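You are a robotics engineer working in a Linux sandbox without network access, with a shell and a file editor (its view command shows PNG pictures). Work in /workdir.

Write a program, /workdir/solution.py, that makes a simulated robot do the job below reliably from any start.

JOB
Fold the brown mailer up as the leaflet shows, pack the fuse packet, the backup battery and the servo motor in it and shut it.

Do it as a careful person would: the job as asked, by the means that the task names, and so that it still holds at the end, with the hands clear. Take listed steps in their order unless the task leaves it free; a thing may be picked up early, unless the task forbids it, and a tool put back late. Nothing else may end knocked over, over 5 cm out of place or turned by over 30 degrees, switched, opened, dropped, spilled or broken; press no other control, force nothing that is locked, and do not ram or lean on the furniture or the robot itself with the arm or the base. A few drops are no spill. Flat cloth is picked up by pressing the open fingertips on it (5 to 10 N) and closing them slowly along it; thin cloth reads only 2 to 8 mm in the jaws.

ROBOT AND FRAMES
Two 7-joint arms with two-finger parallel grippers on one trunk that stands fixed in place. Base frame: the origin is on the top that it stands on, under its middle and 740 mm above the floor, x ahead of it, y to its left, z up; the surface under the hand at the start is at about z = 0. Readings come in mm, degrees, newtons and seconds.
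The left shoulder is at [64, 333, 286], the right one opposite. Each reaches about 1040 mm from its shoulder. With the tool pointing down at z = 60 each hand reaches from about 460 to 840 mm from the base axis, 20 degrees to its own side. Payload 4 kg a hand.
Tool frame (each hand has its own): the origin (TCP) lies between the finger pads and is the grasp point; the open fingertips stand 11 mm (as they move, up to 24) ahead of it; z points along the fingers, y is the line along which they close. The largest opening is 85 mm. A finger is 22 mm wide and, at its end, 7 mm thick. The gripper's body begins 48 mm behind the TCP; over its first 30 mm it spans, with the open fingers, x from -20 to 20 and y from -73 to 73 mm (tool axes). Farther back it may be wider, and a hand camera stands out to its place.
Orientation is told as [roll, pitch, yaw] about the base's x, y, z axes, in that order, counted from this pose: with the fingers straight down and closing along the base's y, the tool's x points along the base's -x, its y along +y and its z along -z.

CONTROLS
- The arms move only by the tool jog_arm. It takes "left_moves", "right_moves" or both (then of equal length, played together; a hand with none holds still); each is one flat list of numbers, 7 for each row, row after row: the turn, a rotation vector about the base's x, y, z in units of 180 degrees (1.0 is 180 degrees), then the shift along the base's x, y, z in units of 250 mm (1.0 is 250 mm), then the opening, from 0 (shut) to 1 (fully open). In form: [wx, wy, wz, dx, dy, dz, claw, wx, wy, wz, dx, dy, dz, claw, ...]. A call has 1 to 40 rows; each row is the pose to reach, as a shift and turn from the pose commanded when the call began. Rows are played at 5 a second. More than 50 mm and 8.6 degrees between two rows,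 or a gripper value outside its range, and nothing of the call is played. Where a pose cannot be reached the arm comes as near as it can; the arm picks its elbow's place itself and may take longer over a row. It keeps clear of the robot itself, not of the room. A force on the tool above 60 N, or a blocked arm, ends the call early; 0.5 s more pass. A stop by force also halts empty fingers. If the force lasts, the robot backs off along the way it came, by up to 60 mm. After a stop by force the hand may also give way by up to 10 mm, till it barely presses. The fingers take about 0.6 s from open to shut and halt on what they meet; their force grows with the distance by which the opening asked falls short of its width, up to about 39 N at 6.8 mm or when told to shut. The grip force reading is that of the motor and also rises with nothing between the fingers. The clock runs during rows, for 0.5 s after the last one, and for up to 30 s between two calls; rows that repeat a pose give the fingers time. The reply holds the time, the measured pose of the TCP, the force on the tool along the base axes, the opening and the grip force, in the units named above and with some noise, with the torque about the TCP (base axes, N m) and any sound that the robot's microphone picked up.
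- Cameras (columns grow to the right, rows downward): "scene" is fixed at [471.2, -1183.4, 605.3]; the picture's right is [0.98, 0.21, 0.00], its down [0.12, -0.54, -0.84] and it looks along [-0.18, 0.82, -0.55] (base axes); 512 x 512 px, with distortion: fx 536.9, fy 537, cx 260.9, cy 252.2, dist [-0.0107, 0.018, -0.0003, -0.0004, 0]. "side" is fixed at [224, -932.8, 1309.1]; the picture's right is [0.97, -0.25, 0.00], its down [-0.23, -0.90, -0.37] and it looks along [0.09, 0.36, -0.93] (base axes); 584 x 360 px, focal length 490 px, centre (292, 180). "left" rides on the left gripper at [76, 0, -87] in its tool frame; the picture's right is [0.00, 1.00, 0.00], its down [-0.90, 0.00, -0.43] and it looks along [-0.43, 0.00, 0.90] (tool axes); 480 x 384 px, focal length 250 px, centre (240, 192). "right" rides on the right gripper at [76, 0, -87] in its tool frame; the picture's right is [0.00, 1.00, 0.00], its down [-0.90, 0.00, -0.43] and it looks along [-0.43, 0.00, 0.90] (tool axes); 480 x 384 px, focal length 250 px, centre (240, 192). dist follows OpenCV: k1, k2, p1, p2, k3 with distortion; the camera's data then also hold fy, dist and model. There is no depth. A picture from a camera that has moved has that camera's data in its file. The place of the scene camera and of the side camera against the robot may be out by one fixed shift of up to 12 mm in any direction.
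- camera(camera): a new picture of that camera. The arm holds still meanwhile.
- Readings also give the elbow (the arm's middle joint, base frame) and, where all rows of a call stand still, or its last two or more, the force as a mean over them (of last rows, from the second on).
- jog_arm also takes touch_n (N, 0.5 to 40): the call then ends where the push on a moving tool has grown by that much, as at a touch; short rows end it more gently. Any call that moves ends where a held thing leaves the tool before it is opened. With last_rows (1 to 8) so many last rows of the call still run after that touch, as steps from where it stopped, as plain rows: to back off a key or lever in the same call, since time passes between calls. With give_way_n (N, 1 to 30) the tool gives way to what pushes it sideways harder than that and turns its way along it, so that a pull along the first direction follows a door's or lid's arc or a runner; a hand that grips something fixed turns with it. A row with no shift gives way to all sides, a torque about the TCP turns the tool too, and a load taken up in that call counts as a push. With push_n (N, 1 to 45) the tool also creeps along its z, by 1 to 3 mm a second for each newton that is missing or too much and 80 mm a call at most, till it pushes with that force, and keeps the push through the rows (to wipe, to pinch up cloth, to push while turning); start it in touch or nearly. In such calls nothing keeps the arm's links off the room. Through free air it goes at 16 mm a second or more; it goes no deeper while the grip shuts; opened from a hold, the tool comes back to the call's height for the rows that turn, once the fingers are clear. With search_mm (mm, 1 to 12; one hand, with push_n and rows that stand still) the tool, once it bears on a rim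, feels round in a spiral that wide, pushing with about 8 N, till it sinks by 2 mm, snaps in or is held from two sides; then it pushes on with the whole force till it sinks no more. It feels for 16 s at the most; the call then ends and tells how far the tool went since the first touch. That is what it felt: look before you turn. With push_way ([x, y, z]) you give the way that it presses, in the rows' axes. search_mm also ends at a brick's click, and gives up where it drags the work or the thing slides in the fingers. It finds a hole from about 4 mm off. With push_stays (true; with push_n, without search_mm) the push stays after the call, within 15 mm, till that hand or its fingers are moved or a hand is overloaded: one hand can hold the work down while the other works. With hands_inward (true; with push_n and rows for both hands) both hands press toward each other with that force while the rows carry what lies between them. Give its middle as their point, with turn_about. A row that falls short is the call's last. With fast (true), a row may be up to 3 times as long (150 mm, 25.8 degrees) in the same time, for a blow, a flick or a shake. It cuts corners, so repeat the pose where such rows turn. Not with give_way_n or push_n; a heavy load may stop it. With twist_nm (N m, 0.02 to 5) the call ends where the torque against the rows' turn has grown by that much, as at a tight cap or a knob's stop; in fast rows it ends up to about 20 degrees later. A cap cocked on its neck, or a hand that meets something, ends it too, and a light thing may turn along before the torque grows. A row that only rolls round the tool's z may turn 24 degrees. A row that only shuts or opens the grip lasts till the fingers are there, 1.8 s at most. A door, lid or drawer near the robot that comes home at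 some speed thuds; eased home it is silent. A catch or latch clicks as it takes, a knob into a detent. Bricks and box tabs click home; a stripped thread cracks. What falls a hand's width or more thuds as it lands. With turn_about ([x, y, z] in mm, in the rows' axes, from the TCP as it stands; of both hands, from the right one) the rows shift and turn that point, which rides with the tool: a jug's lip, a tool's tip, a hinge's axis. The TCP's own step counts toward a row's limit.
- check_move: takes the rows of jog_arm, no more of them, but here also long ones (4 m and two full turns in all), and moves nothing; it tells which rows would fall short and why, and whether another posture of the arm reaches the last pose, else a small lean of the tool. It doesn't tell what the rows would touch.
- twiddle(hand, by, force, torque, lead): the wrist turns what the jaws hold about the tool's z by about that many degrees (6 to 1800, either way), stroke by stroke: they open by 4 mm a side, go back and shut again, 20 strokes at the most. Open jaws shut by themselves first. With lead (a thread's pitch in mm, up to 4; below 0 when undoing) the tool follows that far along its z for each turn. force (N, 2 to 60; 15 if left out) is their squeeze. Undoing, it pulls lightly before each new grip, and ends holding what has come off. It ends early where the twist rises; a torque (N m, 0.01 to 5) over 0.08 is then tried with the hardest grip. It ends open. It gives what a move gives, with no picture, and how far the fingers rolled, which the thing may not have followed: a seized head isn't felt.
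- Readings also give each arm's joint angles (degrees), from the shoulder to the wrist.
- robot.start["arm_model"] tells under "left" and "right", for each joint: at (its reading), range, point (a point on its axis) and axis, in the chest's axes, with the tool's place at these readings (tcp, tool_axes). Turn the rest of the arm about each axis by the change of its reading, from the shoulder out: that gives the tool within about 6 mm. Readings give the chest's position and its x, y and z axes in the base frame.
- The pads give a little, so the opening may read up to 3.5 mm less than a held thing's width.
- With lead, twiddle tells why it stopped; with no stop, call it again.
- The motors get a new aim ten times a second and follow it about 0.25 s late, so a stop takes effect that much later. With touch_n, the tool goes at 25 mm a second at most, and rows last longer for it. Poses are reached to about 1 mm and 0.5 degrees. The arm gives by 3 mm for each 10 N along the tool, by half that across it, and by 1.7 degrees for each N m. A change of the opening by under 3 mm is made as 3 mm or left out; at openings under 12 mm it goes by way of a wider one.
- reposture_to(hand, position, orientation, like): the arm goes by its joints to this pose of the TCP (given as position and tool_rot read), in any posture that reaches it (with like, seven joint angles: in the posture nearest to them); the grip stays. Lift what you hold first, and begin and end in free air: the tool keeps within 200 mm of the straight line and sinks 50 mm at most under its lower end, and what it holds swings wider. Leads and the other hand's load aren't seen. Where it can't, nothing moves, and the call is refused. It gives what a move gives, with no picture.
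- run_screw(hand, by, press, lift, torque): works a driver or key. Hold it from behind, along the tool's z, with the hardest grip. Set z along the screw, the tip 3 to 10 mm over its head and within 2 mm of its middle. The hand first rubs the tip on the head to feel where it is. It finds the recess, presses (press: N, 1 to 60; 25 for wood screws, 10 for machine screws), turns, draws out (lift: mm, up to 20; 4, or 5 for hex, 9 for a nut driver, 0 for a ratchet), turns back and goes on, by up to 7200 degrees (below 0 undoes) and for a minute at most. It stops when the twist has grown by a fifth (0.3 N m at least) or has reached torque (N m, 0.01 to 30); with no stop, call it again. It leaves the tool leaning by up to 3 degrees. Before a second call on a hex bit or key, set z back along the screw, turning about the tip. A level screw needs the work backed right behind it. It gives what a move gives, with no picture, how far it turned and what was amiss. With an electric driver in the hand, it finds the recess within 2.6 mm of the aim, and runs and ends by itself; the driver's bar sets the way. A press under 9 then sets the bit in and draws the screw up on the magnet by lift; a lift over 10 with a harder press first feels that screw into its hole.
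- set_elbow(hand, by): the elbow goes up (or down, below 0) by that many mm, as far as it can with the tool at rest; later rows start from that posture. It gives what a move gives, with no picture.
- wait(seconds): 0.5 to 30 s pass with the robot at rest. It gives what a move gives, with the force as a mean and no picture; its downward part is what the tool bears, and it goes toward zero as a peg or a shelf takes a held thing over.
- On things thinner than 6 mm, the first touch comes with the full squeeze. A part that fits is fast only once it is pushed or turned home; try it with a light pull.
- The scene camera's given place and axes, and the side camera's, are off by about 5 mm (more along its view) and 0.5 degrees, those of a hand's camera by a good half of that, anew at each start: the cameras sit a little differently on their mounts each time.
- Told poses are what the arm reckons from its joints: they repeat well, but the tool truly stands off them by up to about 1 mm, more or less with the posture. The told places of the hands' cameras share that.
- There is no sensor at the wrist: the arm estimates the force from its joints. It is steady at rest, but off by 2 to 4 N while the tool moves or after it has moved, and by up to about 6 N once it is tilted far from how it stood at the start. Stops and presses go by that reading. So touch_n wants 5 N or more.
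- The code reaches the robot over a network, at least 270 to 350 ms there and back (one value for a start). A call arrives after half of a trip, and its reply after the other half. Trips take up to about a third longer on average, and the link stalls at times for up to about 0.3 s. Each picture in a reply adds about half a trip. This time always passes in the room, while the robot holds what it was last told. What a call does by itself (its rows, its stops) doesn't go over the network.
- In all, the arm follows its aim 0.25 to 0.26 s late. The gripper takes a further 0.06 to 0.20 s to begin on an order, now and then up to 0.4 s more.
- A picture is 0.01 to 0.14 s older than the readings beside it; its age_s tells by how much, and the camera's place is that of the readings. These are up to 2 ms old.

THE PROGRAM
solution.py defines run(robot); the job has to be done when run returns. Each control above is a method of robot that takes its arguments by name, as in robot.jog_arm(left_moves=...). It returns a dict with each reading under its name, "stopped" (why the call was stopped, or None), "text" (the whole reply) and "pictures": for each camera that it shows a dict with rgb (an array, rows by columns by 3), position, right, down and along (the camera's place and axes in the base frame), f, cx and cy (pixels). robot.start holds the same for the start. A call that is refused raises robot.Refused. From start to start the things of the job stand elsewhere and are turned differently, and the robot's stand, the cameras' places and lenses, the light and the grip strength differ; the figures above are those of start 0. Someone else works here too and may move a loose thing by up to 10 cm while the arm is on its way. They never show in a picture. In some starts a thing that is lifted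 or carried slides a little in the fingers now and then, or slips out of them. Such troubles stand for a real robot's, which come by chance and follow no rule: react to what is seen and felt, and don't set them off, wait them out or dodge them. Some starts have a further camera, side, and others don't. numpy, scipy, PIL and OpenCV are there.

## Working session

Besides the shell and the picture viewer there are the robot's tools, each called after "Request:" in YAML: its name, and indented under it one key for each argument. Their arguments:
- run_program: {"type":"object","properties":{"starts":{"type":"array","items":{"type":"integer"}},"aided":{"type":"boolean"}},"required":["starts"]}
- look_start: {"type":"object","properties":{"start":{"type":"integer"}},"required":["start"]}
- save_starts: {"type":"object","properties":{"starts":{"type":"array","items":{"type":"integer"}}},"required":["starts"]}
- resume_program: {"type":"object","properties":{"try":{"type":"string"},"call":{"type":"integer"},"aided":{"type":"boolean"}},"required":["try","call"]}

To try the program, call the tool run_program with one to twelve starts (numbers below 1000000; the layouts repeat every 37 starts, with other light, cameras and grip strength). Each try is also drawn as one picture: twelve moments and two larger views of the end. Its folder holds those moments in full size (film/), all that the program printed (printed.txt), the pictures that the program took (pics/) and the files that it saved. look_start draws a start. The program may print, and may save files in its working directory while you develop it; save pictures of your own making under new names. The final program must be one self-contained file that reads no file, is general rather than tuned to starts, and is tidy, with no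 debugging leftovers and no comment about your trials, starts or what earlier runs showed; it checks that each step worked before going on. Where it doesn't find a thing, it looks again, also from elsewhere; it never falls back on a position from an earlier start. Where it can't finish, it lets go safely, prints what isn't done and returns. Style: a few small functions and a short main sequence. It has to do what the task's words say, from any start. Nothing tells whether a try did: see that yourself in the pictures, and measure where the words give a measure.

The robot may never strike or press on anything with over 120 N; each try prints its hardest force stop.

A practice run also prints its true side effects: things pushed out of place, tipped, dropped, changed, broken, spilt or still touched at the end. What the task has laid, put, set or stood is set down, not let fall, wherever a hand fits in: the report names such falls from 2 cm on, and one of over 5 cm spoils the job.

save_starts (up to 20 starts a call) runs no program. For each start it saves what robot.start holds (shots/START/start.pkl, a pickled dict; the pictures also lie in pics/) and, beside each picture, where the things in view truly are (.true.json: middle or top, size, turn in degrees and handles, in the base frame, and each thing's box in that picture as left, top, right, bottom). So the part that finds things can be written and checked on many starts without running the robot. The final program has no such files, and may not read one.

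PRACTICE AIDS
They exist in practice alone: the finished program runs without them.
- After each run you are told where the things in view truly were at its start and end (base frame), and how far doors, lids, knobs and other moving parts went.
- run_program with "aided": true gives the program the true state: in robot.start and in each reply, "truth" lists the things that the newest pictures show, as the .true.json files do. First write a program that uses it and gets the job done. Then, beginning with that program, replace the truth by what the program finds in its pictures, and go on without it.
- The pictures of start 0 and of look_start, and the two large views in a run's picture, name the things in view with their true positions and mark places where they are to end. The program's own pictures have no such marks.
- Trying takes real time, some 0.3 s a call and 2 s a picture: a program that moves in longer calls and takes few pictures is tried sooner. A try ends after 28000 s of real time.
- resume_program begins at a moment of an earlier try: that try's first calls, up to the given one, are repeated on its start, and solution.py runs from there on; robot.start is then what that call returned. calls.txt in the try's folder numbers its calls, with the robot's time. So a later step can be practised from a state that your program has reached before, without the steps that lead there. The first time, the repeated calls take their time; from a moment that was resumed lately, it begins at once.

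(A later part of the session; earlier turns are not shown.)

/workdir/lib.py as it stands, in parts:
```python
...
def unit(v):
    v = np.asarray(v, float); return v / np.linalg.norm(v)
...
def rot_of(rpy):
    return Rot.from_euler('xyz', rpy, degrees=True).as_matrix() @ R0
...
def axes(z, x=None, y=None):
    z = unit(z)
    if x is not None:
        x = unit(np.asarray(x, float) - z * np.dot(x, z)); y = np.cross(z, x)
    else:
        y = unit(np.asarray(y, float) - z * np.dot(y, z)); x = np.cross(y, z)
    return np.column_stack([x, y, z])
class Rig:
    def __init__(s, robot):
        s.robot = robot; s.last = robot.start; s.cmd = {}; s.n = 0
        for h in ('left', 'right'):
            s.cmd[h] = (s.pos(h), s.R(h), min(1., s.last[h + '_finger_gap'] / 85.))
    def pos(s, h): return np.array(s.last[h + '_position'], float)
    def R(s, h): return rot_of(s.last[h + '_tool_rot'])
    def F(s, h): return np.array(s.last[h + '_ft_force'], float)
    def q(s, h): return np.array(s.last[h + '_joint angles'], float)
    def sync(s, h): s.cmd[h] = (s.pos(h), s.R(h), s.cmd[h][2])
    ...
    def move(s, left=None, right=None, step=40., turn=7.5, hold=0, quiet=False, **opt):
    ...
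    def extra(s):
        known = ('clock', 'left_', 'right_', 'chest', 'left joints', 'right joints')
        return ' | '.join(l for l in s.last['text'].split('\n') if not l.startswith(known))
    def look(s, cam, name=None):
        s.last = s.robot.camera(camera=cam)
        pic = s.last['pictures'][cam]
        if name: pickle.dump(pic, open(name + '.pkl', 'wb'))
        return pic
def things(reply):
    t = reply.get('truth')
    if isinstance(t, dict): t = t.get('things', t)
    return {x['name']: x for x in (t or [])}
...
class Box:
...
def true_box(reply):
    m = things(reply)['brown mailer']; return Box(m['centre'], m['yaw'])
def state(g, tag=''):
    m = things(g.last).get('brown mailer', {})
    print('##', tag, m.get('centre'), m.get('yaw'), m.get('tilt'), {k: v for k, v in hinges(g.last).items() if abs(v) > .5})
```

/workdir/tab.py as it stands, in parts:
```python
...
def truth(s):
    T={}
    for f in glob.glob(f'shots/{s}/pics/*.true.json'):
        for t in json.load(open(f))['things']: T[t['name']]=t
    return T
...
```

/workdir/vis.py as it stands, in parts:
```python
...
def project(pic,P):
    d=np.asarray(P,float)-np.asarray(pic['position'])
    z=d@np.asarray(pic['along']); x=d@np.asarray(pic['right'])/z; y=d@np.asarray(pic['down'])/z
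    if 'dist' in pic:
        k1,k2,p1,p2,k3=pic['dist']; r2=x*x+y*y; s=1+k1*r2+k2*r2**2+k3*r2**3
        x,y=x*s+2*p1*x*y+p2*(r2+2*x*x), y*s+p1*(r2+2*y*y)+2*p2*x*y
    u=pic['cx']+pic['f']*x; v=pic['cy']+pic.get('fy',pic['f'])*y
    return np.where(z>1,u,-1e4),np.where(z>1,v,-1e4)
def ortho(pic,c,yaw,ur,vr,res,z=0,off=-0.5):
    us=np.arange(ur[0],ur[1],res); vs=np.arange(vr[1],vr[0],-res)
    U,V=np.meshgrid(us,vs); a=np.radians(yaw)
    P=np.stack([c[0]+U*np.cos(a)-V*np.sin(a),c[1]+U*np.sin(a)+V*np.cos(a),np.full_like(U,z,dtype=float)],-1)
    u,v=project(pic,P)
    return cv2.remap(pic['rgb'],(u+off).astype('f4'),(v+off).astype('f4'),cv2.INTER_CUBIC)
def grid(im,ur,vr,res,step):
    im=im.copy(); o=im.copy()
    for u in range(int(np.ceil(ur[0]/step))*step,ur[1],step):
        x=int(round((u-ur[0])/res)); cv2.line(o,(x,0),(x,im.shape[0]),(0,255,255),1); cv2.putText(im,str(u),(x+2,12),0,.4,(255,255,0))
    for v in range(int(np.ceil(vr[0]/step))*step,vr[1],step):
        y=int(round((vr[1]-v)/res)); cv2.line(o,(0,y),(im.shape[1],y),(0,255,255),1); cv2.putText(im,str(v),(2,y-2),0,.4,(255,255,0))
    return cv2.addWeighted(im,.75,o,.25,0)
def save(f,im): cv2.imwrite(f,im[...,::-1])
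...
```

Request:
resume_program:
  try: "runs/008_start0"
  call: 28
  aided: true

```text
start 0: the program ran to its end; ended at 154 s after 16 calls; force stops 0; side effects: spares mailer is still touched; picture: runs/009_start0/film.png
truly, at the start (base frame, mm): brown mailer middle [321.0, -348.0, 2.0], turned 25.0 degrees; fuse packet middle [529.0, -576.0, 9.0], turned 109.0 degrees; brown mailer inside top [319.0, -344.0, 3.0], turned 25.0 degrees; backup battery middle [571.0, -485.0, 9.0], turned -31.0 degrees; servo motor middle [368.0, -654.0, 9.0], turned 173.0 degrees; brown mailer right lid wing middle [346.0, -141.0, 2.0], turned to 0.0 degrees (shut 90.0, open 0.0); leaflet middle [593.0, -135.0, 133.0], turned -45.0 degrees; brown mailer right back ear middle [393.0, -217.0, 2.0], turned to 0.0 degrees (shut 90.0, open 0.0); brown mailer tuck flap middle [211.0, -112.0, 2.0], turned to -0.0 degrees (shut 90.0, open 0.0); brown mailer lid middle [246.0, -188.0, 2.0], turned to -0.0 degrees (shut 90.0, open 0.0); brown mailer front wall middle [359.0, -428.0, 2.0], turned to 0.0 degrees (shut 90.0, open 0.0); brown mailer left front ear middle [249.0, -478.0, 2.0], turned to -0.0 degrees (shut 90.0, open 0.0); pink cloth middle [146.0, -24.0, 17.0], its own corners [[87.0, -79.0, 1.0], [165.0, -61.0, 1.0], [229.0, 74.0, 1.0], [116.0, 59.0, 6.0]], 26% lying open; brown mailer back wall middle [283.0, -267.0, 2.0], turned to -0.0 degrees (shut 90.0, open 0.0); brown mailer right front ear middle [467.0, -376.0, 2.0], turned to -0.0 degrees (shut 90.0, open 0.0); brown mailer right wall top middle [470.0, -278.0, 2.0], turned to 0.0 degrees (shut 90.0, open 0.0)
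truly, at the end (base frame, mm): brown mailer middle [322.0, -351.0, 2.0], turned 25.0 degrees; fuse packet middle [529.0, -576.0, 9.0], turned 109.0 degrees; brown mailer inside top [320.0, -347.0, 3.0], turned 25.0 degrees; backup battery middle [571.0, -485.0, 9.0], turned -31.0 degrees; servo motor middle [368.0, -654.0, 9.0], turned 173.0 degrees; brown mailer back wall middle [284.0, -270.0, 2.0], turned to 0.0 degrees (shut 90.0, open 0.0); brown mailer front wall middle [344.0, -400.0, 33.0], turned to 96.9 degrees (shut 90.0, open 0.0); brown mailer left front ear middle [250.0, -464.0, 34.0], turned to -45.2 degrees (shut 90.0, open 0.0); brown mailer right back ear middle [394.0, -220.0, 2.0], turned to 0.0 degrees (shut 90.0, open 0.0); brown mailer right outer wall middle [439.0, -296.0, 2.0], turned to 0.1 degrees (shut 90.0, open 0.0); brown mailer lid middle [247.0, -191.0, 2.0], turned to -0.0 degrees (shut 90.0, open 0.0); brown mailer right front ear middle [454.0, -368.0, 34.0], turned to -45.2 degrees (shut 90.0, open 0.0); brown mailer left back ear middle [175.0, -322.0, 2.0], turned to 0.0 degrees (shut 90.0, open 0.0); brown mailer right wall top middle [471.0, -281.0, 2.0], turned to -0.0 degrees (shut 90.0, open 0.0); brown mailer left outer wall middle [204.0, -406.0, 2.0], turned to 0.0 degrees (shut 90.0, open 0.0); brown mailer right lid wing middle [347.0, -144.0, 2.0], turned to -0.0 degrees (shut 90.0, open 0.0)
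truly, parts that move: brown mailer right lid wing turns from 90 (shut) to 0 (open) degrees: 0 at the start, 0 to 0 on the way, -0 at the end; brown mailer right back ear turns from 90 (shut) to 0 (open) degrees: 0 at the start, 0 to 0 on the way, 0 at the end; brown mailer tuck flap turns from 90 (shut) to 0 (open) degrees: -0 at the start, -0 to -0 on the way, -0 at the end; brown mailer lid turns from 90 (shut) to 0 (open) degrees: -0 at the start, -0 to -0 on the way, -0 at the end; brown mailer front wall turns from 90 (shut) to 0 (open) degrees: 0 at the start, 0 to 161.8 on the way, 96.9 at the end; brown mailer left front ear turns from 90 (shut) to 0 (open) degrees: -0 at the start, -78.9 to -0 on the way, -45.2 at the end; brown mailer back wall turns from 90 (shut) to 0 (open) degrees: -0 at the start, -0 to 1.1 on the way, 0 at the end; brown mailer right front ear turns from 90 (shut) to 0 (open) degrees: -0 at the start, -78.9 to -0 on the way, -45.2 at the end
120 [-34.7 -36.2  44.9] [-0.9 -3.9 -1.7] 117.9
 dwell [-34.8 -35.9  45. ] [-0.8 -3.7 -1.6] 118.2
released [ -35.1 -105.3   34.8] [-0.2  0.7 -2.1] 69.2
140 [-34.6 -23.8  35.1] [-0.1 -5.4  2.5] 136.6
released [ -34.4 -105.3   35. ] [ 0.4  1.3 -0.8] 75.0
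155 [-34.4 -18.4  28.7] [ -1.8 -10.1  12.6] 146.4
released [ -35.2 -105.9   34.4] [ 1.2 -0.2 -2.2] 81.5
168 [-35.  -13.3  19.1] [-2.4 -5.3 15.8] 159.5
released [ -35.3 -105.7   35.2] [ 2.   0.2 -1.1] 88.1
174 [-34.7 -12.5  17.1] [-2.4 -5.8 26.1] 161.7
released [ -34.9 -105.1   34.4] [ 0.1  0.9 -1.8] 92.4
174 [-34.8 -12.8  17.1] [-2.5 -6.8 27.3] 161.8
 dwell [-34.8 -12.7  17.1] [-2.5 -6.1 27.9] 161.8
released [ -35.2 -105.2   34.6] [ 0.6  0.6 -1.6] 96.9
##  [322.0, -351.0, 2.0] 25.0 0 {'front wall': 96.9, 'left front ear': -45.2, 'right front ear': -45.2}
```

```bash
cd /workdir; which gcc cc g++; python3 - <<'EOF'
from vis import *
from lib import *
ims=[]
for s,ax in ((0,0),(10,0),(3,1)):
    d=pickle.load(open(f'shots/{s}/start.pkl','rb')); pic=d['pictures']['scene']
    p=np.array(d['right_position']); R=rot_of(d['right_tool_rot'])
    res=.6; ur=(-130,130); vr=(-40,340)
    U,V=np.meshgrid(np.arange(*ur,res),np.arange(vr[1],vr[0],-res))
    P=p+U[...,None]*R[:,ax]-V[...,None]*R[:,2]
    u,v=project(pic,P)
    im=cv2.remap(pic['rgb'],(u-.5).astype('f4'),(v-.5).astype('f4'),cv2.INTER_CUBIC)
    im=(255*(im/255.)**.6).astype('u1')
    ims.append(grid(im,ur,vr,res,20)); print(R.T@unit(p-pic['position']))
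save('v/a.png',np.hstack(ims))
# table frame views
ims=[]
for s in (1,5,8,12,17,23,26,33):
    d=pickle.load(open(f'shots/{s}/start.pkl','rb'))
    ims.append(grid(ortho(d['pictures']['scene'],(0,0),-45,(50,950),(-350,350),2.2),(50,950),(-350,350),2.2,100))
save('v/b.png',np.vstack([np.hstack(ims[:4]),np.hstack(ims[4:])]))
EOF
```

```text
[0.1 0.9 0.4]
[0.  0.8 0.6]
[0.8 0.4 0.5]which: no gcc in (/usr/local/sbin:/usr/local/bin:/usr/sbin:/usr/bin:/sbin:/bin)
which: no cc in (/usr/local/sbin:/usr/local/bin:/usr/sbin:/usr/bin:/sbin:/bin)
which: no g++ in (/usr/local/sbin:/usr/local/bin:/usr/sbin:/usr/bin:/sbin:/bin)
```

View /workdir/v/a.png

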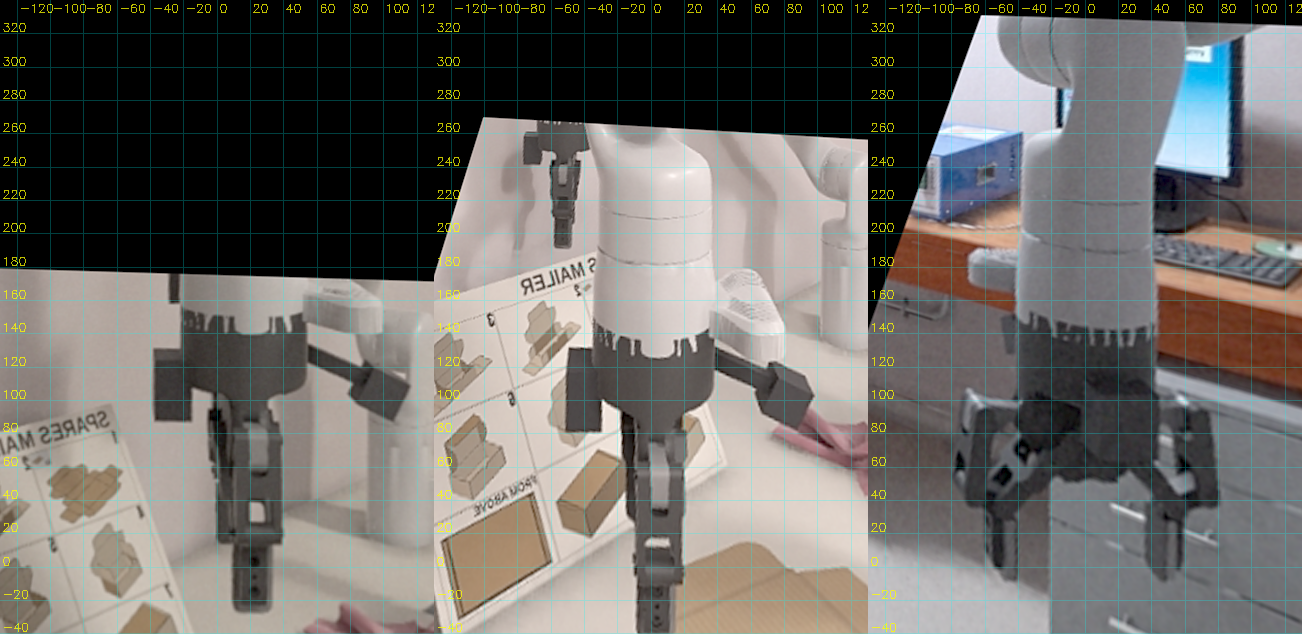

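View /workdir/v/b.png

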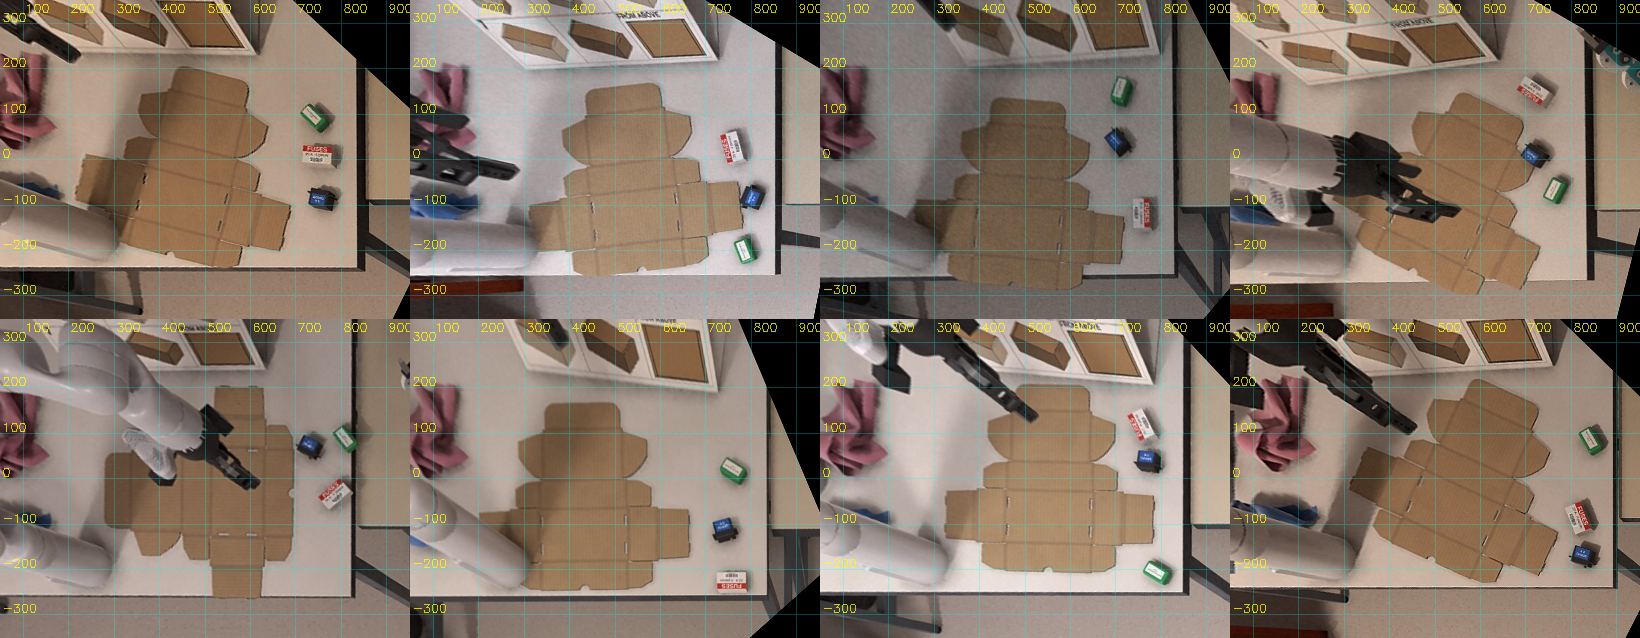

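```bash
cd /workdir
cat > fake.py <<'EOF'
"""kinematic stand-in for the robot: reach, joint limits, clearances"""
import pickle, numpy as np
from scipy.spatial.transform import Rotation as Rot
R0=np.diag([-1.,1,-1])
def rv(w): 
    t=np.linalg.norm(w)
    if t<1e-12: return np.eye(3)
    k=w/t; K=np.array([[0,-k[2],k[1]],[k[2],0,-k[0]],[-k[1],k[0],0]]); return np.eye(3)+np.sin(t)*K+(1-np.cos(t))*K@K
class Arm:
    def __init__(s,m):
        s.at=np.radians(m['at']); s.q=s.at.copy(); s.lim=np.radians(m['range']); s.P=np.array(m['point'])+[0,0,285.6]; s.A=np.array(m['axis'])
        s.tcp=np.array(m['tcp'])+[0,0,285.6]; s.T=Rot.from_matrix(np.array(m['tool_axes']).T).as_matrix()
    def fk(s,q):
        R=np.eye(3); t=np.zeros(3); P=[];A=[]
        for i in range(7):
            P.append(R@s.P[i]+t); A.append(R@s.A[i]); Ri=rv(s.A[i]*(q[i]-s.at[i])); t=R@(s.P[i]-Ri@s.P[i])+t; R=R@Ri
        return R@s.tcp+t,R@s.T,np.array(P),np.array(A)
    def ik(s,p,R,n=12):
        q=s.q.copy()
        for it in range(n):
            x,T,P,A=s.fk(q); e=np.r_[p-x,200*Rot.from_matrix(R@T.T).as_rotvec()]
            J=np.vstack([np.cross(A,x-P).T,200*A.T]); Ji=J.T@np.linalg.inv(J@J.T+25*np.eye(6))
            z=np.zeros(7); z[2]=-.1*q[2] if it<3 else 0
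            q=np.clip(q+np.clip(Ji@e+z-Ji@(J@z),-.3,.3),s.lim[:,0],s.lim[:,1])
            if it>3 and np.abs(e).max()<.05: break
        s.q=q; x,T,P,A=s.fk(q); return np.linalg.norm(p-x),np.degrees(Rot.from_matrix(R@T.T).magnitude())
    def balls(s,claw):
        x,T,P,A=s.fk(s.q); g=claw*42.5; B=[]
        for sg in(1,-1): B+=[(0,sg*(g+3),12,11),(0,sg*(g+5),-8,12),(0,sg*(g*.75+14),-32,20),(0,sg*(g*.55+30),-65,22)]
        B+=[(0,0,-70,25),(0,0,-110,40),(-42,0,-95,16),(-42,0,-118,16),(78,0,-100,20),(55,0,-120,12),(58,0,-152,25),(58,30,-152,22),(58,-30,-152,22),(0,0,-160,40),(0,0,-210,42),(0,0,-260,45)]
        B=np.array(B,float); out=[np.c_[x+B[:,:3]@T.T,B[:,3]]]
        for a,b,r in((P[5],P[3],48),(P[3],P[1],52),(P[1],P[1]*[1,1,0],50)):
            out.append(np.c_[np.linspace(a,b,8),np.full(8,r)])
        return np.vstack(out)
class Fake:
    class Refused(Exception): pass
    def __init__(s,start,verbose=True):
        s.start=pickle.load(open(f'shots/{start}/start.pkl','rb')); s.arm={h:Arm(s.start['arm_model'][h]) for h in('left','right')}
        s.cmd={h:s.arm[h].fk(s.arm[h].q)[:2]+(1.,) for h in s.arm}; s.t=0; s.verbose=verbose; s.log=[]; s.n=0
    def reply(s,stopped=None):
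        r={'clock':s.t,'stopped':stopped,'text':'','pictures':{}}
        for h,a in s.arm.items():
            x,T,P,_=a.fk(a.q); r[h+'_position']=list(x); r[h+'_tool_rot']=list(Rot.from_matrix(T@R0).as_euler('xyz',degrees=True))
            r[h+'_ft_force']=[0,0,0]; r[h+'_finger_gap']=85*s.cmd[h][2]; r[h+'_joint angles']=list(np.degrees(a.q)); r[h+'_gripper_force']=0
        return r
    def wait(s,seconds): s.t+=seconds+.4; return s.reply()
    def camera(s,camera): s.t+=.5; r=s.reply(); r['pictures']={camera:None}; return r
    def jog_arm(s,left_moves=None,right_moves=None,touch_n=None,**k):
        mv={h:np.reshape(m,(-1,7)) for h,m in(('left',left_moves),('right',right_moves)) if m is not None}; c0=dict(s.cmd); s.n+=1
        N=len(next(iter(mv.values()))); assert N<=40; worst={h:(0,0) for h in mv}; gap=(1e9,); stopped=None; Q={h:[] for h in mv}; low=1e9; base=1e9
        for i in range(N):
            for h,m in mv.items():
                p=c0[h][0]+m[i,3:6]*250; R=rv(m[i,:3]*np.pi)@c0[h][1]; d=np.linalg.norm(p-s.cmd[h][0])
                assert d<=50.01 and np.degrees(Rot.from_matrix(R@s.cmd[h][1].T).magnitude())<=8.61
                if touch_n:
                    s.t+=max(0,d/25-.2)
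                    if (p+R[:,2]*(24-13*m[i,6]**2))[2]<1: stopped='touch'
                s.cmd[h]=(p,R,m[i,6]); worst[h]=np.maximum(worst[h],s.arm[h].ik(p,R)); Q[h].append(np.degrees(s.arm[h].q))
            L,Rr=(s.arm[h].balls(s.cmd[h][2]) for h in('left','right'))
            D=np.linalg.norm(L[:,None,:3]-Rr[None,:,:3],axis=2)-L[:,None,3]-Rr[None,:,3]
            if D.min()<gap[0]: gap=(round(D.min()),)+tuple(int(v) for v in np.unravel_index(D.argmin(),D.shape))
            for X in(L,Rr): low=min(low,(X[:20,2]-X[:20,3])[[2,3,6,7,10,11,12,13,14,15,16]].min())
            base=min(base,(np.linalg.norm(Rr[:20,None,:3]-Rr[None,-12:,:3],axis=2)-Rr[:20,None,3]-Rr[None,-12:,3]).min())
            s.t+=.2
            if stopped: break
        s.t+=.9
        msg=''
        for h in mv:
            q=np.array(Q[h]); bad='  <<<<< SHORT %s'%np.round(worst[h]) if max(worst[h])>1 else ''
            msg+=f' {h[0]}: J4 {q[:,3].min():.0f}..{q[:,3].max():.0f} J5 {q[:,4].min():.0f}..{q[:,4].max():.0f} J6 {q[:,5].min():.0f}..{q[:,5].max():.0f} J7 {q[:,6].min():.0f}..{q[:,6].max():.0f}{bad}'
        warn='SHORT' in msg or gap[0]<25 or low<8 or base<25
        s.log.append(warn)
        if s.verbose or warn: print(f'[{s.n} t={s.t:.0f}]{msg} gap {gap} low {low:.0f} self {base:.0f}')
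        return s.reply(stopped)
EOF
cat > seq.py <<'EOF'
Z = np.array([0, 0, 1.])
P1 = Box((280, -435), -62)
P2 = Box((335, -375), -58)
def reach(claw):
    """how far the fingertips stand ahead of the TCP"""
    return 24 - 13 * claw ** 2.2
def tip(B, at, lean=(0, 0), cam=(0, -1), claw=0., edge=0.):
    up = B.d(*np.tan(np.radians(lean)), 1)
    R = axes(-up, x=B.d(*cam, 0))
    return B.p(*at) - R @ [edge, 0, reach(claw)], R, claw
def up(pose, dz): return (pose[0] + Z * dz,) + tuple(pose[1:])
def local(g, h, B): return B.R.T @ (g.pos(h) + g.R(h)[:, 2] * reach(g.cmd[h][2]) - B.c), B.R.T @ g.F(h)
def go(g, h, path, **k):
    k.setdefault('quiet', True); r = g.move(**{h: path}, **k)
    if r['stopped'] and 'touch_n' not in k: print('STOP', h, r['stopped'][:200])
    return r
def touch(g, h, depth=14):
    go(g, h, [up(g.cmd[h], -depth)], touch_n=6, step=3.5)
def hold(g, h, force=22):
    touch(g, h)
    go(g, h, [(None,)], hold=4, push_n=force, push_stays=True, push_way=[0, 0, -1])
def report(g, tag, h=None, B=None):
    if h: print('   ', h, *local(g, h, B), 'gap', g.last[h + '_finger_gap'], 'q', np.round(g.q(h)).astype(int), g.extra()[:80])
    state(g, '%s t=%.0f' % (tag, g.last['clock']))
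def drag(g, B, goal, at=(0, -5)):
    p = tip(B, (*at, 11), claw=1.)
    go(g, 'right', [up(p, 200), p]); touch(g, 'right')
    z = local(g, 'right', B)[0][2]
    go(g, 'right', [(None,)], hold=2, push_n=12)
    q = tip(goal, (*at, 0), claw=1.); q[0][2] = g.cmd['right'][0][2]
    go(g, 'right', [q], push_n=12, step=12, turn=4)
    go(g, 'right', [up(g.cmd['right'], 60)])
def chain(lengths, angles):
    a = np.radians(np.cumsum(angles)); return np.dot(lengths, np.cos(a)), np.dot(lengths, np.sin(a))
def raise_back(g, B):
    L = tip(B, (-175, 0, 18), (-33, 0), (1, 0), 1.)
    def at(s, z, lean=0): return tip(B, (25, 57.5 + s, z), (0, lean), (0, 1), edge=-11)
    g.move(left=[up(L, 150), L], right=[up(at(235, 7), 120), at(235, 7)], quiet=True)
    hold(g, 'left', 25); touch(g, 'right'); z0 = local(g, 'right', B)[0][2]; report(g, 'touch', 'right', B)
    go(g, 'right', [at(225.5, z0)], step=3, hold=1); report(g, 'edge', 'right', B)
    go(g, 'right', [at(174.6 + 51 * np.cos(a), z0 + 51 * np.sin(a)) for a in np.radians(np.arange(3, 25, 3))]); report(g, 'tuck', 'right', B)
    def natural(b):
        s, z = chain([63, 111.6, 52], [b, .8 * b, 24 + .1 * b]); return at(s, z - 2 - b * .15)
    go(g, 'right', [natural(b) for b in np.arange(1.5, 20, 2)]); report(g, 'b20', 'right', B)
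    go(g, 'right', [natural(b) for b in np.arange(22, 41, 3)]); report(g, 'b40', 'right', B); g.look('scene')
    go(g, 'right', [at(58, 150, 12), at(50, 100, 22), at(36, 60, 28), at(22, 44, 28), at(1.5, 44, 20)], step=15, turn=4); report(g, 'b90', 'right', B)
    go(g, 'right', [at(44 * np.cos(a) + 1.5 * np.sin(a), 1.5 + 44 * np.sin(a) - 1.5 * np.cos(a), 20) for a in np.radians(np.arange(100, 141, 10))]); report(g, 'over', 'right', B); g.look('scene')
    g.last = g.robot.wait(seconds=8); report(g, 'dwell')
    go(g, 'right', [at(-5, 46, 25), at(30, 50, 25), at(90, 90, 20)], step=15); report(g, 'free', 'right', B)
    g.move(left=[up(g.cmd['left'], 40), up(g.cmd['left'], 200)], right=[at(100, 180, 10), at(100, 280, 0)], quiet=True); g.look('scene'); report(g, 'back done')
def raise_front(g, B):
    L = tip(B, (40, 15, 16), (-35, 0))
    def at(s, z, lean=0): return tip(B, (70, -57.5 - s, z), (0, -lean), (0, -1), edge=-11)
    g.move(left=[tip(B, (-100, -10, 150), (-35, 0)), tip(B, (0, 5, 70), (-35, 0)), L], right=[up(at(68, 7), 120), up(at(68, 7), 60), at(68, 7)], quiet=True)
    hold(g, 'left', 25); touch(g, 'right'); z0 = local(g, 'right', B)[0][2]; report(g, 'touch', 'right', B)
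    go(g, 'right', [at(58, z0)], step=3, hold=1); report(g, 'edge', 'right', B)
    def arc(d):
        a = np.radians(d); r = np.interp(d, [0, 25, 45, 70, 90], [58, 58, 60, 56, 48])
        return at(r * np.cos(a) + 1.5 * np.sin(a), z0 + r * np.sin(a) - np.interp(d, [0, 25, 45, 90], [0, 1, 5, 0]))
    go(g, 'right', [arc(d) for d in np.arange(3, 31, 3)]); report(g, 'f30', 'right', B)
    go(g, 'right', [arc(d) for d in np.arange(35, 61, 5)]); report(g, 'f60', 'right', B)
    go(g, 'right', [arc(d) for d in np.arange(70, 141, 10)]); report(g, 'f140', 'right', B); g.look('scene')
    g.last = g.robot.wait(seconds=8); report(g, 'dwell')
    go(g, 'right', [arc(115), arc(90), at(30, 50), at(50, 90)], step=15); report(g, 'free', 'right', B)
def run(robot):
    g = Rig(robot); B = true_box(robot.start)
    g.move(left=[tip(P1, (-330, 0, 300), (-20, 0), (1, 0), 1.)], right=[tip(B, (0, -5, 300), claw=1.)], quiet=True)
    drag(g, B, P1); g.look('scene'); report(g, 'dragged')
    B = true_box(g.last) if things(g.last) else P1
    raise_back(g, B)
    B = true_box(g.last) if things(g.last) else P1
    go(g, 'right', [tip(B, (60, -30, 290))])
    drag(g, B, P2, (0, -20)); g.look('scene'); report(g, 'dragged')
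    B = true_box(g.last) if things(g.last) else P2
    raise_front(g, B); g.look('scene'); report(g, 'end')
EOF
cat > tryfake.py <<'EOF'
import sys, fake, tab, importlib, io, contextlib
import solution
s=int(sys.argv[1]); f=fake.Fake(s, len(sys.argv)>2); f.start['truth']=list(tab.truth(s).values())
solution.report=lambda *a,**k: print('--',a[1]) if len(sys.argv)>2 else None
solution.run(f); print('t',f.t)
EOF
cat lib.py seq.py > solution.py; python3 tryfake.py 33 v
```

```text
[1 t=4] l: J4 51..98 J5 -9..10 J6 53..88 J7 -30..133 r: J4 94..109 J5 -9..0 J6 72..74 J7 -145..-134 gap (108, 15, 32) low 294 self 153
[2 t=7] r: J4 113..138 J5 -1..0 J6 10..68 J7 -134..-133 gap (108, 15, 32) low 34 self 136
[3 t=8] r: J4 138..138 J5 -1..-1 J6 7..9 J7 -133..-133 gap (110, 0, 35) low 23 self 142
[4 t=10] r: J4 138..138 J5 -1..-1 J6 7..7 J7 -133..-133 gap (110, 0, 35) low 23 self 142
[5 t=11] r: J4 140..145 J5 0..3 J6 1..6 J7 -132..-129 gap (109, 0, 35) low 23 self 111
[6 t=13] r: J4 142..144 J5 3..3 J6 9..18 J7 -129..-128 gap (109, 0, 35) low 53 self 111
-- dragged
[7 t=20] l: J4 98..105 J5 10..29 J6 -3..53 J7 -53..-30 r: J4 84..140 J5 -88..-0 J6 19..117 J7 -175..-135  <<<<< SHORT [ 45. 104.] gap (-61, 16, 32) low 34 self 116
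[8 t=21] l: J4 105..105 J5 26..28 J6 -5..-4 J7 -53..-52 gap (11, 19, 32) low 20 self 250
[9 t=23] l: J4 105..105 J5 24..26 J6 -5..-5 J7 -52..-50 gap (15, 19, 32) low 20 self 250
[10 t=24] r: J4 97..97 J5 -88..-88 J6 100..101 J7 -175..-175  <<<<< SHORT [  0. 102.] gap (15, 19, 32) low 20 self 251
-- touch
[11 t=28] r: J4 23..117 J5 -101..-61 J6 69..117 J7 -175..5  <<<<< SHORT [455. 170.] gap (-9, 19, 32) low 13 self 204
-- edge
[12 t=31] r: J4 98..98 J5 -62..-32 J6 45..63 J7 -48..-26 gap (23, 3, 41) low 20 self 281
-- tuck
[13 t=34] r: J4 98..100 J5 -28..-7 J6 45..52 J7 -65..-50 gap (25, 3, 41) low 20 self 265
-- b20
[14 t=36] r: J4 101..110 J5 -6..-1 J6 53..57 J7 -66..-62 gap (26, 3, 41) low 20 self 223
-- b40
[15 t=41] r: J4 103..116 J5 1..14 J6 47..62 J7 -82..-65 gap (26, 3, 41) low 20 self 207
-- b90
[16 t=42] r: J4 117..121 J5 15..17 J6 41..46 J7 -79..-78 gap (27, 3, 41) low 20 self 189
-- over
-- dwell
[17 t=54] r: J4 99..119 J5 11..17 J6 44..63 J7 -82..-80 gap (27, 3, 41) low 20 self 198
-- free
[18 t=57] l: J4 96..105 J5 24..27 J6 -3..26 J7 -49..-41 r: J4 95..99 J5 0..10 J6 64..74 J7 -79..-67 gap (26, 3, 35) low 33 self 254
-- back done
[19 t=63] r: J4 95..108 J5 -0..0 J6 74..75 J7 -58..144 gap (26, 3, 35) low 220 self 152
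[20 t=65] r: J4 115..145 J5 -0..1 J6 3..69 J7 136..142  <<<<< SHORT [13.  1.] gap (27, 3, 35) low 34 self 98
[21 t=67] r: J4 145..145 J5 1..1 J6 -0..2 J7 136..136  <<<<< SHORT [16.  1.] gap (27, 3, 35) low 23 self 110
[22 t=68] r: J4 145..145 J5 1..1 J6 -0..-0 J7 135..135  <<<<< SHORT [16.  1.] gap (27, 3, 35) low 23 self 112
[23 t=75] r: J4 143..145 J5 2..46 J6 -0..4 J7 137..175  <<<<< SHORT [16.  1.] gap (21, 15, 33) low 23 self 92
[24 t=76] r: J4 140..142 J5 43..45 J6 15..26 J7 175..175 gap (26, 3, 35) low 53 self 115
-- dragged
[25 t=81] l: J4 70..96 J5 27..48 J6 20..26 J7 -35..43 r: J4 130..139 J5 45..78 J6 29..83 J7 172..175  <<<<< SHORT [0. 1.] gap (36, 3, 35) low 34 self 100
[26 t=83] l: J4 70..70 J5 41..43 J6 18..19 J7 43..44 gap (61, 12, 3) low 20 self 126
[27 t=85] l: J4 70..70 J5 39..41 J6 17..17 J7 44..45 gap (61, 12, 3) low 20 self 126
[28 t=86] r: J4 139..139 J5 77..77 J6 36..42 J7 173..175 gap (61, 12, 3) low 20 self 128
-- touch
[29 t=88] r: J4 139..139 J5 74..75 J6 31..33 J7 175..175  <<<<< SHORT [0. 1.] gap (54, 12, 3) low 20 self 130
-- edge
[30 t=91] r: J4 137..139 J5 69..73 J6 32..45 J7 175..175  <<<<< SHORT [0. 2.] gap (49, 12, 3) low 20 self 131
-- f30
[31 t=93] r: J4 134..137 J5 65..69 J6 46..50 J7 175..175  <<<<< SHORT [0. 2.] gap (43, 12, 3) low 20 self 132
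-- f60
[32 t=95] r: J4 130..134 J5 59..64 J6 39..51 J7 175..175 gap (17, 7, 3) low 20 self 140
-- f140
-- dwell
[33 t=107] r: J4 130..134 J5 59..64 J6 41..69 J7 175..175  <<<<< SHORT [0. 2.] gap (26, 7, 3) low 20 self 122
-- free
-- end
t 107.40000000000053
```

```bash
cd /workdir; cat > core.py <<'EOF'
import numpy as np
import cv2
from scipy.optimize import least_squares
from scipy.spatial.transform import Rotation

BASES = {'left': np.array([60., 330.]), 'right': np.array([60., -330.])}
TOOL_DOWN = np.diag([-1., 1., -1.])
FRONT, BACK, RIGHTWARD = -90, 90, 0     # where a hand's camera stands out, in the mailer's frame


class Unfinished(Exception):
    """A step could not be done."""


def spin(degrees):
    c, s = np.cos(np.radians(degrees)), np.sin(np.radians(degrees))
    return np.array([[c, -s], [s, c]])


def wrap(degrees, span=360):
    return (degrees + span / 2) % span - span / 2


class Frame:
    """A place and a turn on the table. The mailer's u runs along it, its v toward the lid."""

    def __init__(self, x, y, yaw):
        self.xy, self.yaw = np.array([x, y], float), float(yaw)

    def world(self, points):
        points = np.array(points, float)
        points[..., :2] = points[..., :2] @ spin(self.yaw).T + self.xy
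        return points

    def local(self, points):
        points = np.array(points, float)
        points[..., :2] = (points[..., :2] - self.xy) @ spin(self.yaw)
        return points

    def pose(self, at, lean=(0, 0), camera=FRONT, claw=0., edge=0.):
        """A hand's pose: fingertips, lean of the wrist, heading of the camera, opening, and
        which place across the fingers' width is meant."""
        return np.r_[self.world(at), spin(self.yaw) @ lean, self.yaw + camera, claw, edge]


def raised(pose, by):
    return pose + np.r_[0, 0, by, np.zeros(5)]


def with_claw(pose, claw):
    return np.r_[pose[:6], claw, pose[7]]


def finger_reach(claw):
    return 24 - 13 * claw ** 2.2


def tool_of(pose):
    """The TCP's position and axes for a pose."""
    lean = Rotation.from_rotvec(np.radians([-pose[4], pose[3], 0]))
    axes = (lean * Rotation.from_euler('z', pose[5] - 180, degrees=True)).as_matrix() @ TOOL_DOWN
    return pose[:3] - axes @ [pose[7], 0, finger_reach(pose[6])], axes


class Arms:
    """Moves both hands through poses and keeps the newest readings."""

    def __init__(self, robot):
        self.robot, self.reply = robot, robot.start
        self.aim = {hand: self.measured(hand, min(1., self.gap(hand) / 85), 0.) for hand in BASES}

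    def gap(self, hand):
        return self.reply[hand + '_finger_gap']

    def force(self, hand):
        return np.array(self.reply[hand + '_ft_force'])

    def measured(self, hand, claw=None, edge=None):
        if claw is None:
            claw, edge = self.aim[hand][6:]
        turn = Rotation.from_euler('xyz', self.reply[hand + '_tool_rot'], degrees=True)
        axes = turn.as_matrix() @ TOOL_DOWN
        up = -axes[:, 2]
        lean = up[:2] / max(np.hypot(*up[:2]), 1e-9) * np.degrees(np.arccos(min(up[2], 1.)))
        upright = Rotation.from_rotvec(np.radians([lean[1], -lean[0], 0])).apply(axes[:, 0])
        tips = self.reply[hand + '_position'] + axes @ [edge, 0, finger_reach(claw)]
        heading = np.degrees(np.arctan2(upright[1], upright[0]))
        return self.unwound(hand, np.r_[tips, lean, heading, claw, edge])

    @staticmethod
    def unwound(hand, pose):
        """The same pose, counted so that the wrist never turns through its stop on the way there."""
        way = pose[:2] + 5 * pose[3:5] - BASES[hand]
        away = np.degrees(np.arctan2(way[1], way[0]))
        return np.r_[pose[:5], away + wrap(pose[5] - away), pose[6:]]

    def rows(self, paths, step, turn):
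        rows = {hand: [self.aim[hand]] for hand in paths}
        for i in range(max(map(len, paths.values()))):
            legs = {hand: (rows[hand][-1], self.unwound(hand, path[min(i, len(path) - 1)]))
                    for hand, path in paths.items()}
            count = 1
            for a, b in legs.values():
                swing = np.hypot(np.linalg.norm(b[3:5] - a[3:5]), b[5] - a[5]) * 1.1
                shift = np.linalg.norm(b[:3] - a[:3]) + abs(b[7] - a[7]) + .3 * swing
                count = max(count, int(np.ceil(shift / step)), int(np.ceil(swing / turn)))
            for hand, (a, b) in legs.items():
                rows[hand] += list(np.linspace(a, b, count + 1)[1:])
        return {hand: poses[1:] for hand, poses in rows.items()}

    def move(self, paths, step=40., turn=8., rest=0, **options):
        """Plays the hands' paths together. Tells why the move stopped, or None."""
        rows = {hand: poses + poses[-1:] * rest for hand, poses in self.rows(paths, step, turn).items()}
        for first in range(0, len(next(iter(rows.values()))), 40):
            moves = {}
            for hand, poses in rows.items():
                place, axes = tool_of(self.aim[hand])
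                moves[hand + '_moves'] = flat = []
                for pose in poses[first:first + 40]:
                    p, a = tool_of(pose)
                    row = np.r_[Rotation.from_matrix(a @ axes.T).as_rotvec() / np.pi, (p - place) / 250]
                    flat += [float(x) for x in row] + [float(np.clip(pose[6], 0, 1))]
                self.aim[hand] = pose
            self.reply = self.robot.jog_arm(**moves, **options)
            stopped = self.reply['stopped']
            for hand in rows:
                if 'push_n' in options or 'touch_n' in options:
                    self.aim[hand] = np.r_[self.aim[hand][:2], self.measured(hand)[2], self.aim[hand][3:]]
                elif stopped:
                    self.aim[hand] = self.measured(hand)
            if stopped:
                return stopped
        return None

    def go(self, hand, *path, **options):
        return self.move({hand: path}, **options)

    def travel(self, paths, **options):
        """A move that ends in free air; what the arms then read is taken as their place."""
        stopped = self.move(paths, **options)
        for hand in paths:
            off = self.measured(hand) - self.aim[hand]
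            if np.linalg.norm(off[:3]) > 1.5 or np.linalg.norm(off[3:6]) > 1:
                print('     resync', hand, off.round(1))
                self.aim[hand] = self.measured(hand)
        if stopped:
            raise Unfinished('a hand met something on its way')

    def touch(self, hand, depth=14):
        """Goes down until the fingertips, or what they hold, bear on something."""
        return bool(self.go(hand, raised(self.aim[hand], -depth), touch_n=6, step=3.5))

    def pin(self, hand, force=25):
        """Presses down on what is under the fingertips until this hand moves again."""
        self.touch(hand)
        self.go(hand, self.aim[hand], rest=4, push_n=force, push_stays=True, push_way=[0, 0, -1])

    def wait(self, seconds):
        self.reply = self.robot.wait(seconds=seconds)

    def look(self, camera):
        self.reply = self.robot.camera(camera=camera)
        return self.reply['pictures'][camera]
EOF
cat > dev.py <<'EOF'
np.set_printoptions(precision=1, suppress=True, linewidth=200)
def things(reply): return {x['name']: x for x in (reply.get('truth') or [])}
SEEN = {}
def true_box(arms, default=None):
    m = things(arms.reply).get('brown mailer')
    return Frame(*m['centre'][:2], m['yaw']) if m else default
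SHORT = lambda n: ''.join(w[0] for w in n.split()).upper() if n.count(' ') > 1 else n.split()[0]
def report(arms, tag, hand=None, box=None):
    T = things(arms.reply); m = T.get('brown mailer', {})
    s = '%s t%.0f %s %s' % (tag, arms.reply['clock'], [int(v) for v in m.get('centre', [])], m.get('yaw'))
    if m.get('tilt'): s += ' tilt %s' % m['tilt']
    s += ' ' + ' '.join('%s=%.0f' % (SHORT(n[13:]), x['now']) for n, x in sorted(T.items()) if n.startswith('brown mailer ') and abs(x.get('now', 0)) > 1.5)
    if hand:
        F = arms.force(hand); F[:2] = F[:2] @ spin(box.yaw)
        s += ' | %s %s F%s' % (hand[0], box.local(arms.measured(hand)[:3]).round(0).astype(int), F.round(0).astype(int))
        if arms.aim[hand][6] < .3 and arms.gap(hand) > .5: s += ' gap %s' % arms.gap(hand)
    extra = [l for l in arms.reply['text'].split('\n') if not l.startswith(('clock', 'left', 'right', 'chest', 'stopped in row')) and l]
    print(s, *[e[:150] for e in extra])
EOF
cat > seq.py <<'EOF'
P1 = Frame(280, -435, -62)
P2 = Frame(345, -385, -55)
def drag(arms, box, goal, at):
    p = box.pose((*at, 11), claw=1.)
    arms.travel({'right': [raised(p, 200), p]}); arms.touch('right')
    arms.go('right', arms.aim['right'], rest=2, push_n=12)
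    arms.go('right', goal.pose((*at, arms.aim['right'][2]), claw=1.), push_n=12, step=12, turn=4)
    arms.travel({'right': [raised(arms.aim['right'], 60)]})
def chain(lengths, angles):
    a = np.radians(np.cumsum(angles)); return np.dot(lengths, np.cos(a)), np.dot(lengths, np.sin(a))
def raise_back(arms, box):
    L = box.pose((-180, 5, 18), (-33, 0), RIGHTWARD, .8)
    def at(s, z, lean=0): return box.pose((25, 57.5 + s, z), (0, lean), BACK, edge=-11)
    def go(tag, *path, **k): arms.go('right', *path, **k); report(arms, tag, 'right', box)
    arms.travel({'left': [raised(L, 150), L], 'right': [raised(at(235, 7), 120), at(235, 7)]})
    arms.pin('left'); arms.touch('right'); z0 = arms.aim['right'][2]; report(arms, 'touch', 'right', box)
    go('edge', at(225.5, z0), step=3, rest=1)
    go('tuck', *[at(174.6 + 51 * np.cos(a), z0 + 51 * np.sin(a)) for a in np.radians(np.arange(3, 25, 3))])
    def natural(b):
        s, z = chain([63, 111.6, 52], [b, .8 * b, 24 + .1 * b]); return at(s, z - 2 - b * .15)
    go('b20', *[natural(b) for b in np.arange(1.5, 20, 2)])
    go('b40', *[natural(b) for b in np.arange(22, 41, 3)]); arms.look('scene')
    go('b90', at(58, 150, 12), at(50, 100, 22), at(36, 60, 28), at(22, 44, 28), at(1.5, 44, 20), step=15, turn=4)
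    go('over', *[at(44 * np.cos(a) + 1.5 * np.sin(a), 1.5 + 44 * np.sin(a) - 1.5 * np.cos(a), 20) for a in np.radians(np.arange(100, 141, 10))]); arms.look('scene')
    arms.wait(8); report(arms, 'dwell')
    go('free', at(-5, 46, 25), at(30, 50, 25), at(90, 90, 20), step=15)
    arms.travel({'left': [raised(arms.aim['left'], 40), raised(arms.aim['left'], 200)], 'right': [at(100, 180, 10), at(100, 280, 0)]}); arms.look('scene'); report(arms, 'back done')
def raise_front(arms, box):
    L = box.pose((35, 15, 16), (-35, 0))
    def at(s, z, lean=0): return box.pose((70, -57.5 - s, z), (0, -lean), FRONT, edge=-11)
    def go(tag, *path, **k): arms.go('right', *path, **k); report(arms, tag, 'right', box)
    arms.travel({'right': [raised(at(68, 7), 120), at(68, 7)], 'left': [box.pose((-100, -10, 150), (-35, 0)), L]})
    arms.pin('left'); arms.touch('right'); z0 = arms.aim['right'][2]; report(arms, 'touch', 'right', box)
    go('edge', at(58, z0), step=3, rest=1)
    def arc(d):
        a = np.radians(d); r = np.interp(d, [0, 25, 45, 70, 90], [58, 58, 60, 56, 48])
        return at(r * np.cos(a) + 1.5 * np.sin(a), z0 + r * np.sin(a) - np.interp(d, [0, 25, 45, 90], [0, 1, 5, 0]), np.interp(d, [45, 90], [0, 15]))
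    go('f30', *[arc(d) for d in np.arange(3, 31, 3)])
    go('f60', *[arc(d) for d in np.arange(35, 61, 5)])
    go('f140', *[arc(d) for d in np.arange(70, 141, 10)]); arms.look('scene')
    arms.wait(8); report(arms, 'dwell')
    go('free', arc(115), arc(90), at(30, 50, 15), at(50, 90, 15), step=15)
def run(robot):
    arms = Arms(robot); box = true_box(arms)
    arms.travel({'left': [P1.pose((-330, 30, 300), (-20, 0), RIGHTWARD, 1.)], 'right': [box.pose((40, 20, 300), claw=1.)]})
    drag(arms, box, P1, (40, 20)); arms.look('scene'); report(arms, 'dragged')
    raise_back(arms, true_box(arms, P1))
    box = true_box(arms, P1)
    arms.travel({'right': [box.pose((60, -30, 290))]})
    drag(arms, box, P2, (45, -5)); arms.look('scene'); report(arms, 'dragged')
    raise_front(arms, true_box(arms, P2)); arms.look('scene'); report(arms, 'end')
EOF
cat core.py dev.py seq.py > solution.py; python3 tryfake.py 33
```

```text
t 102.20000000000047
```

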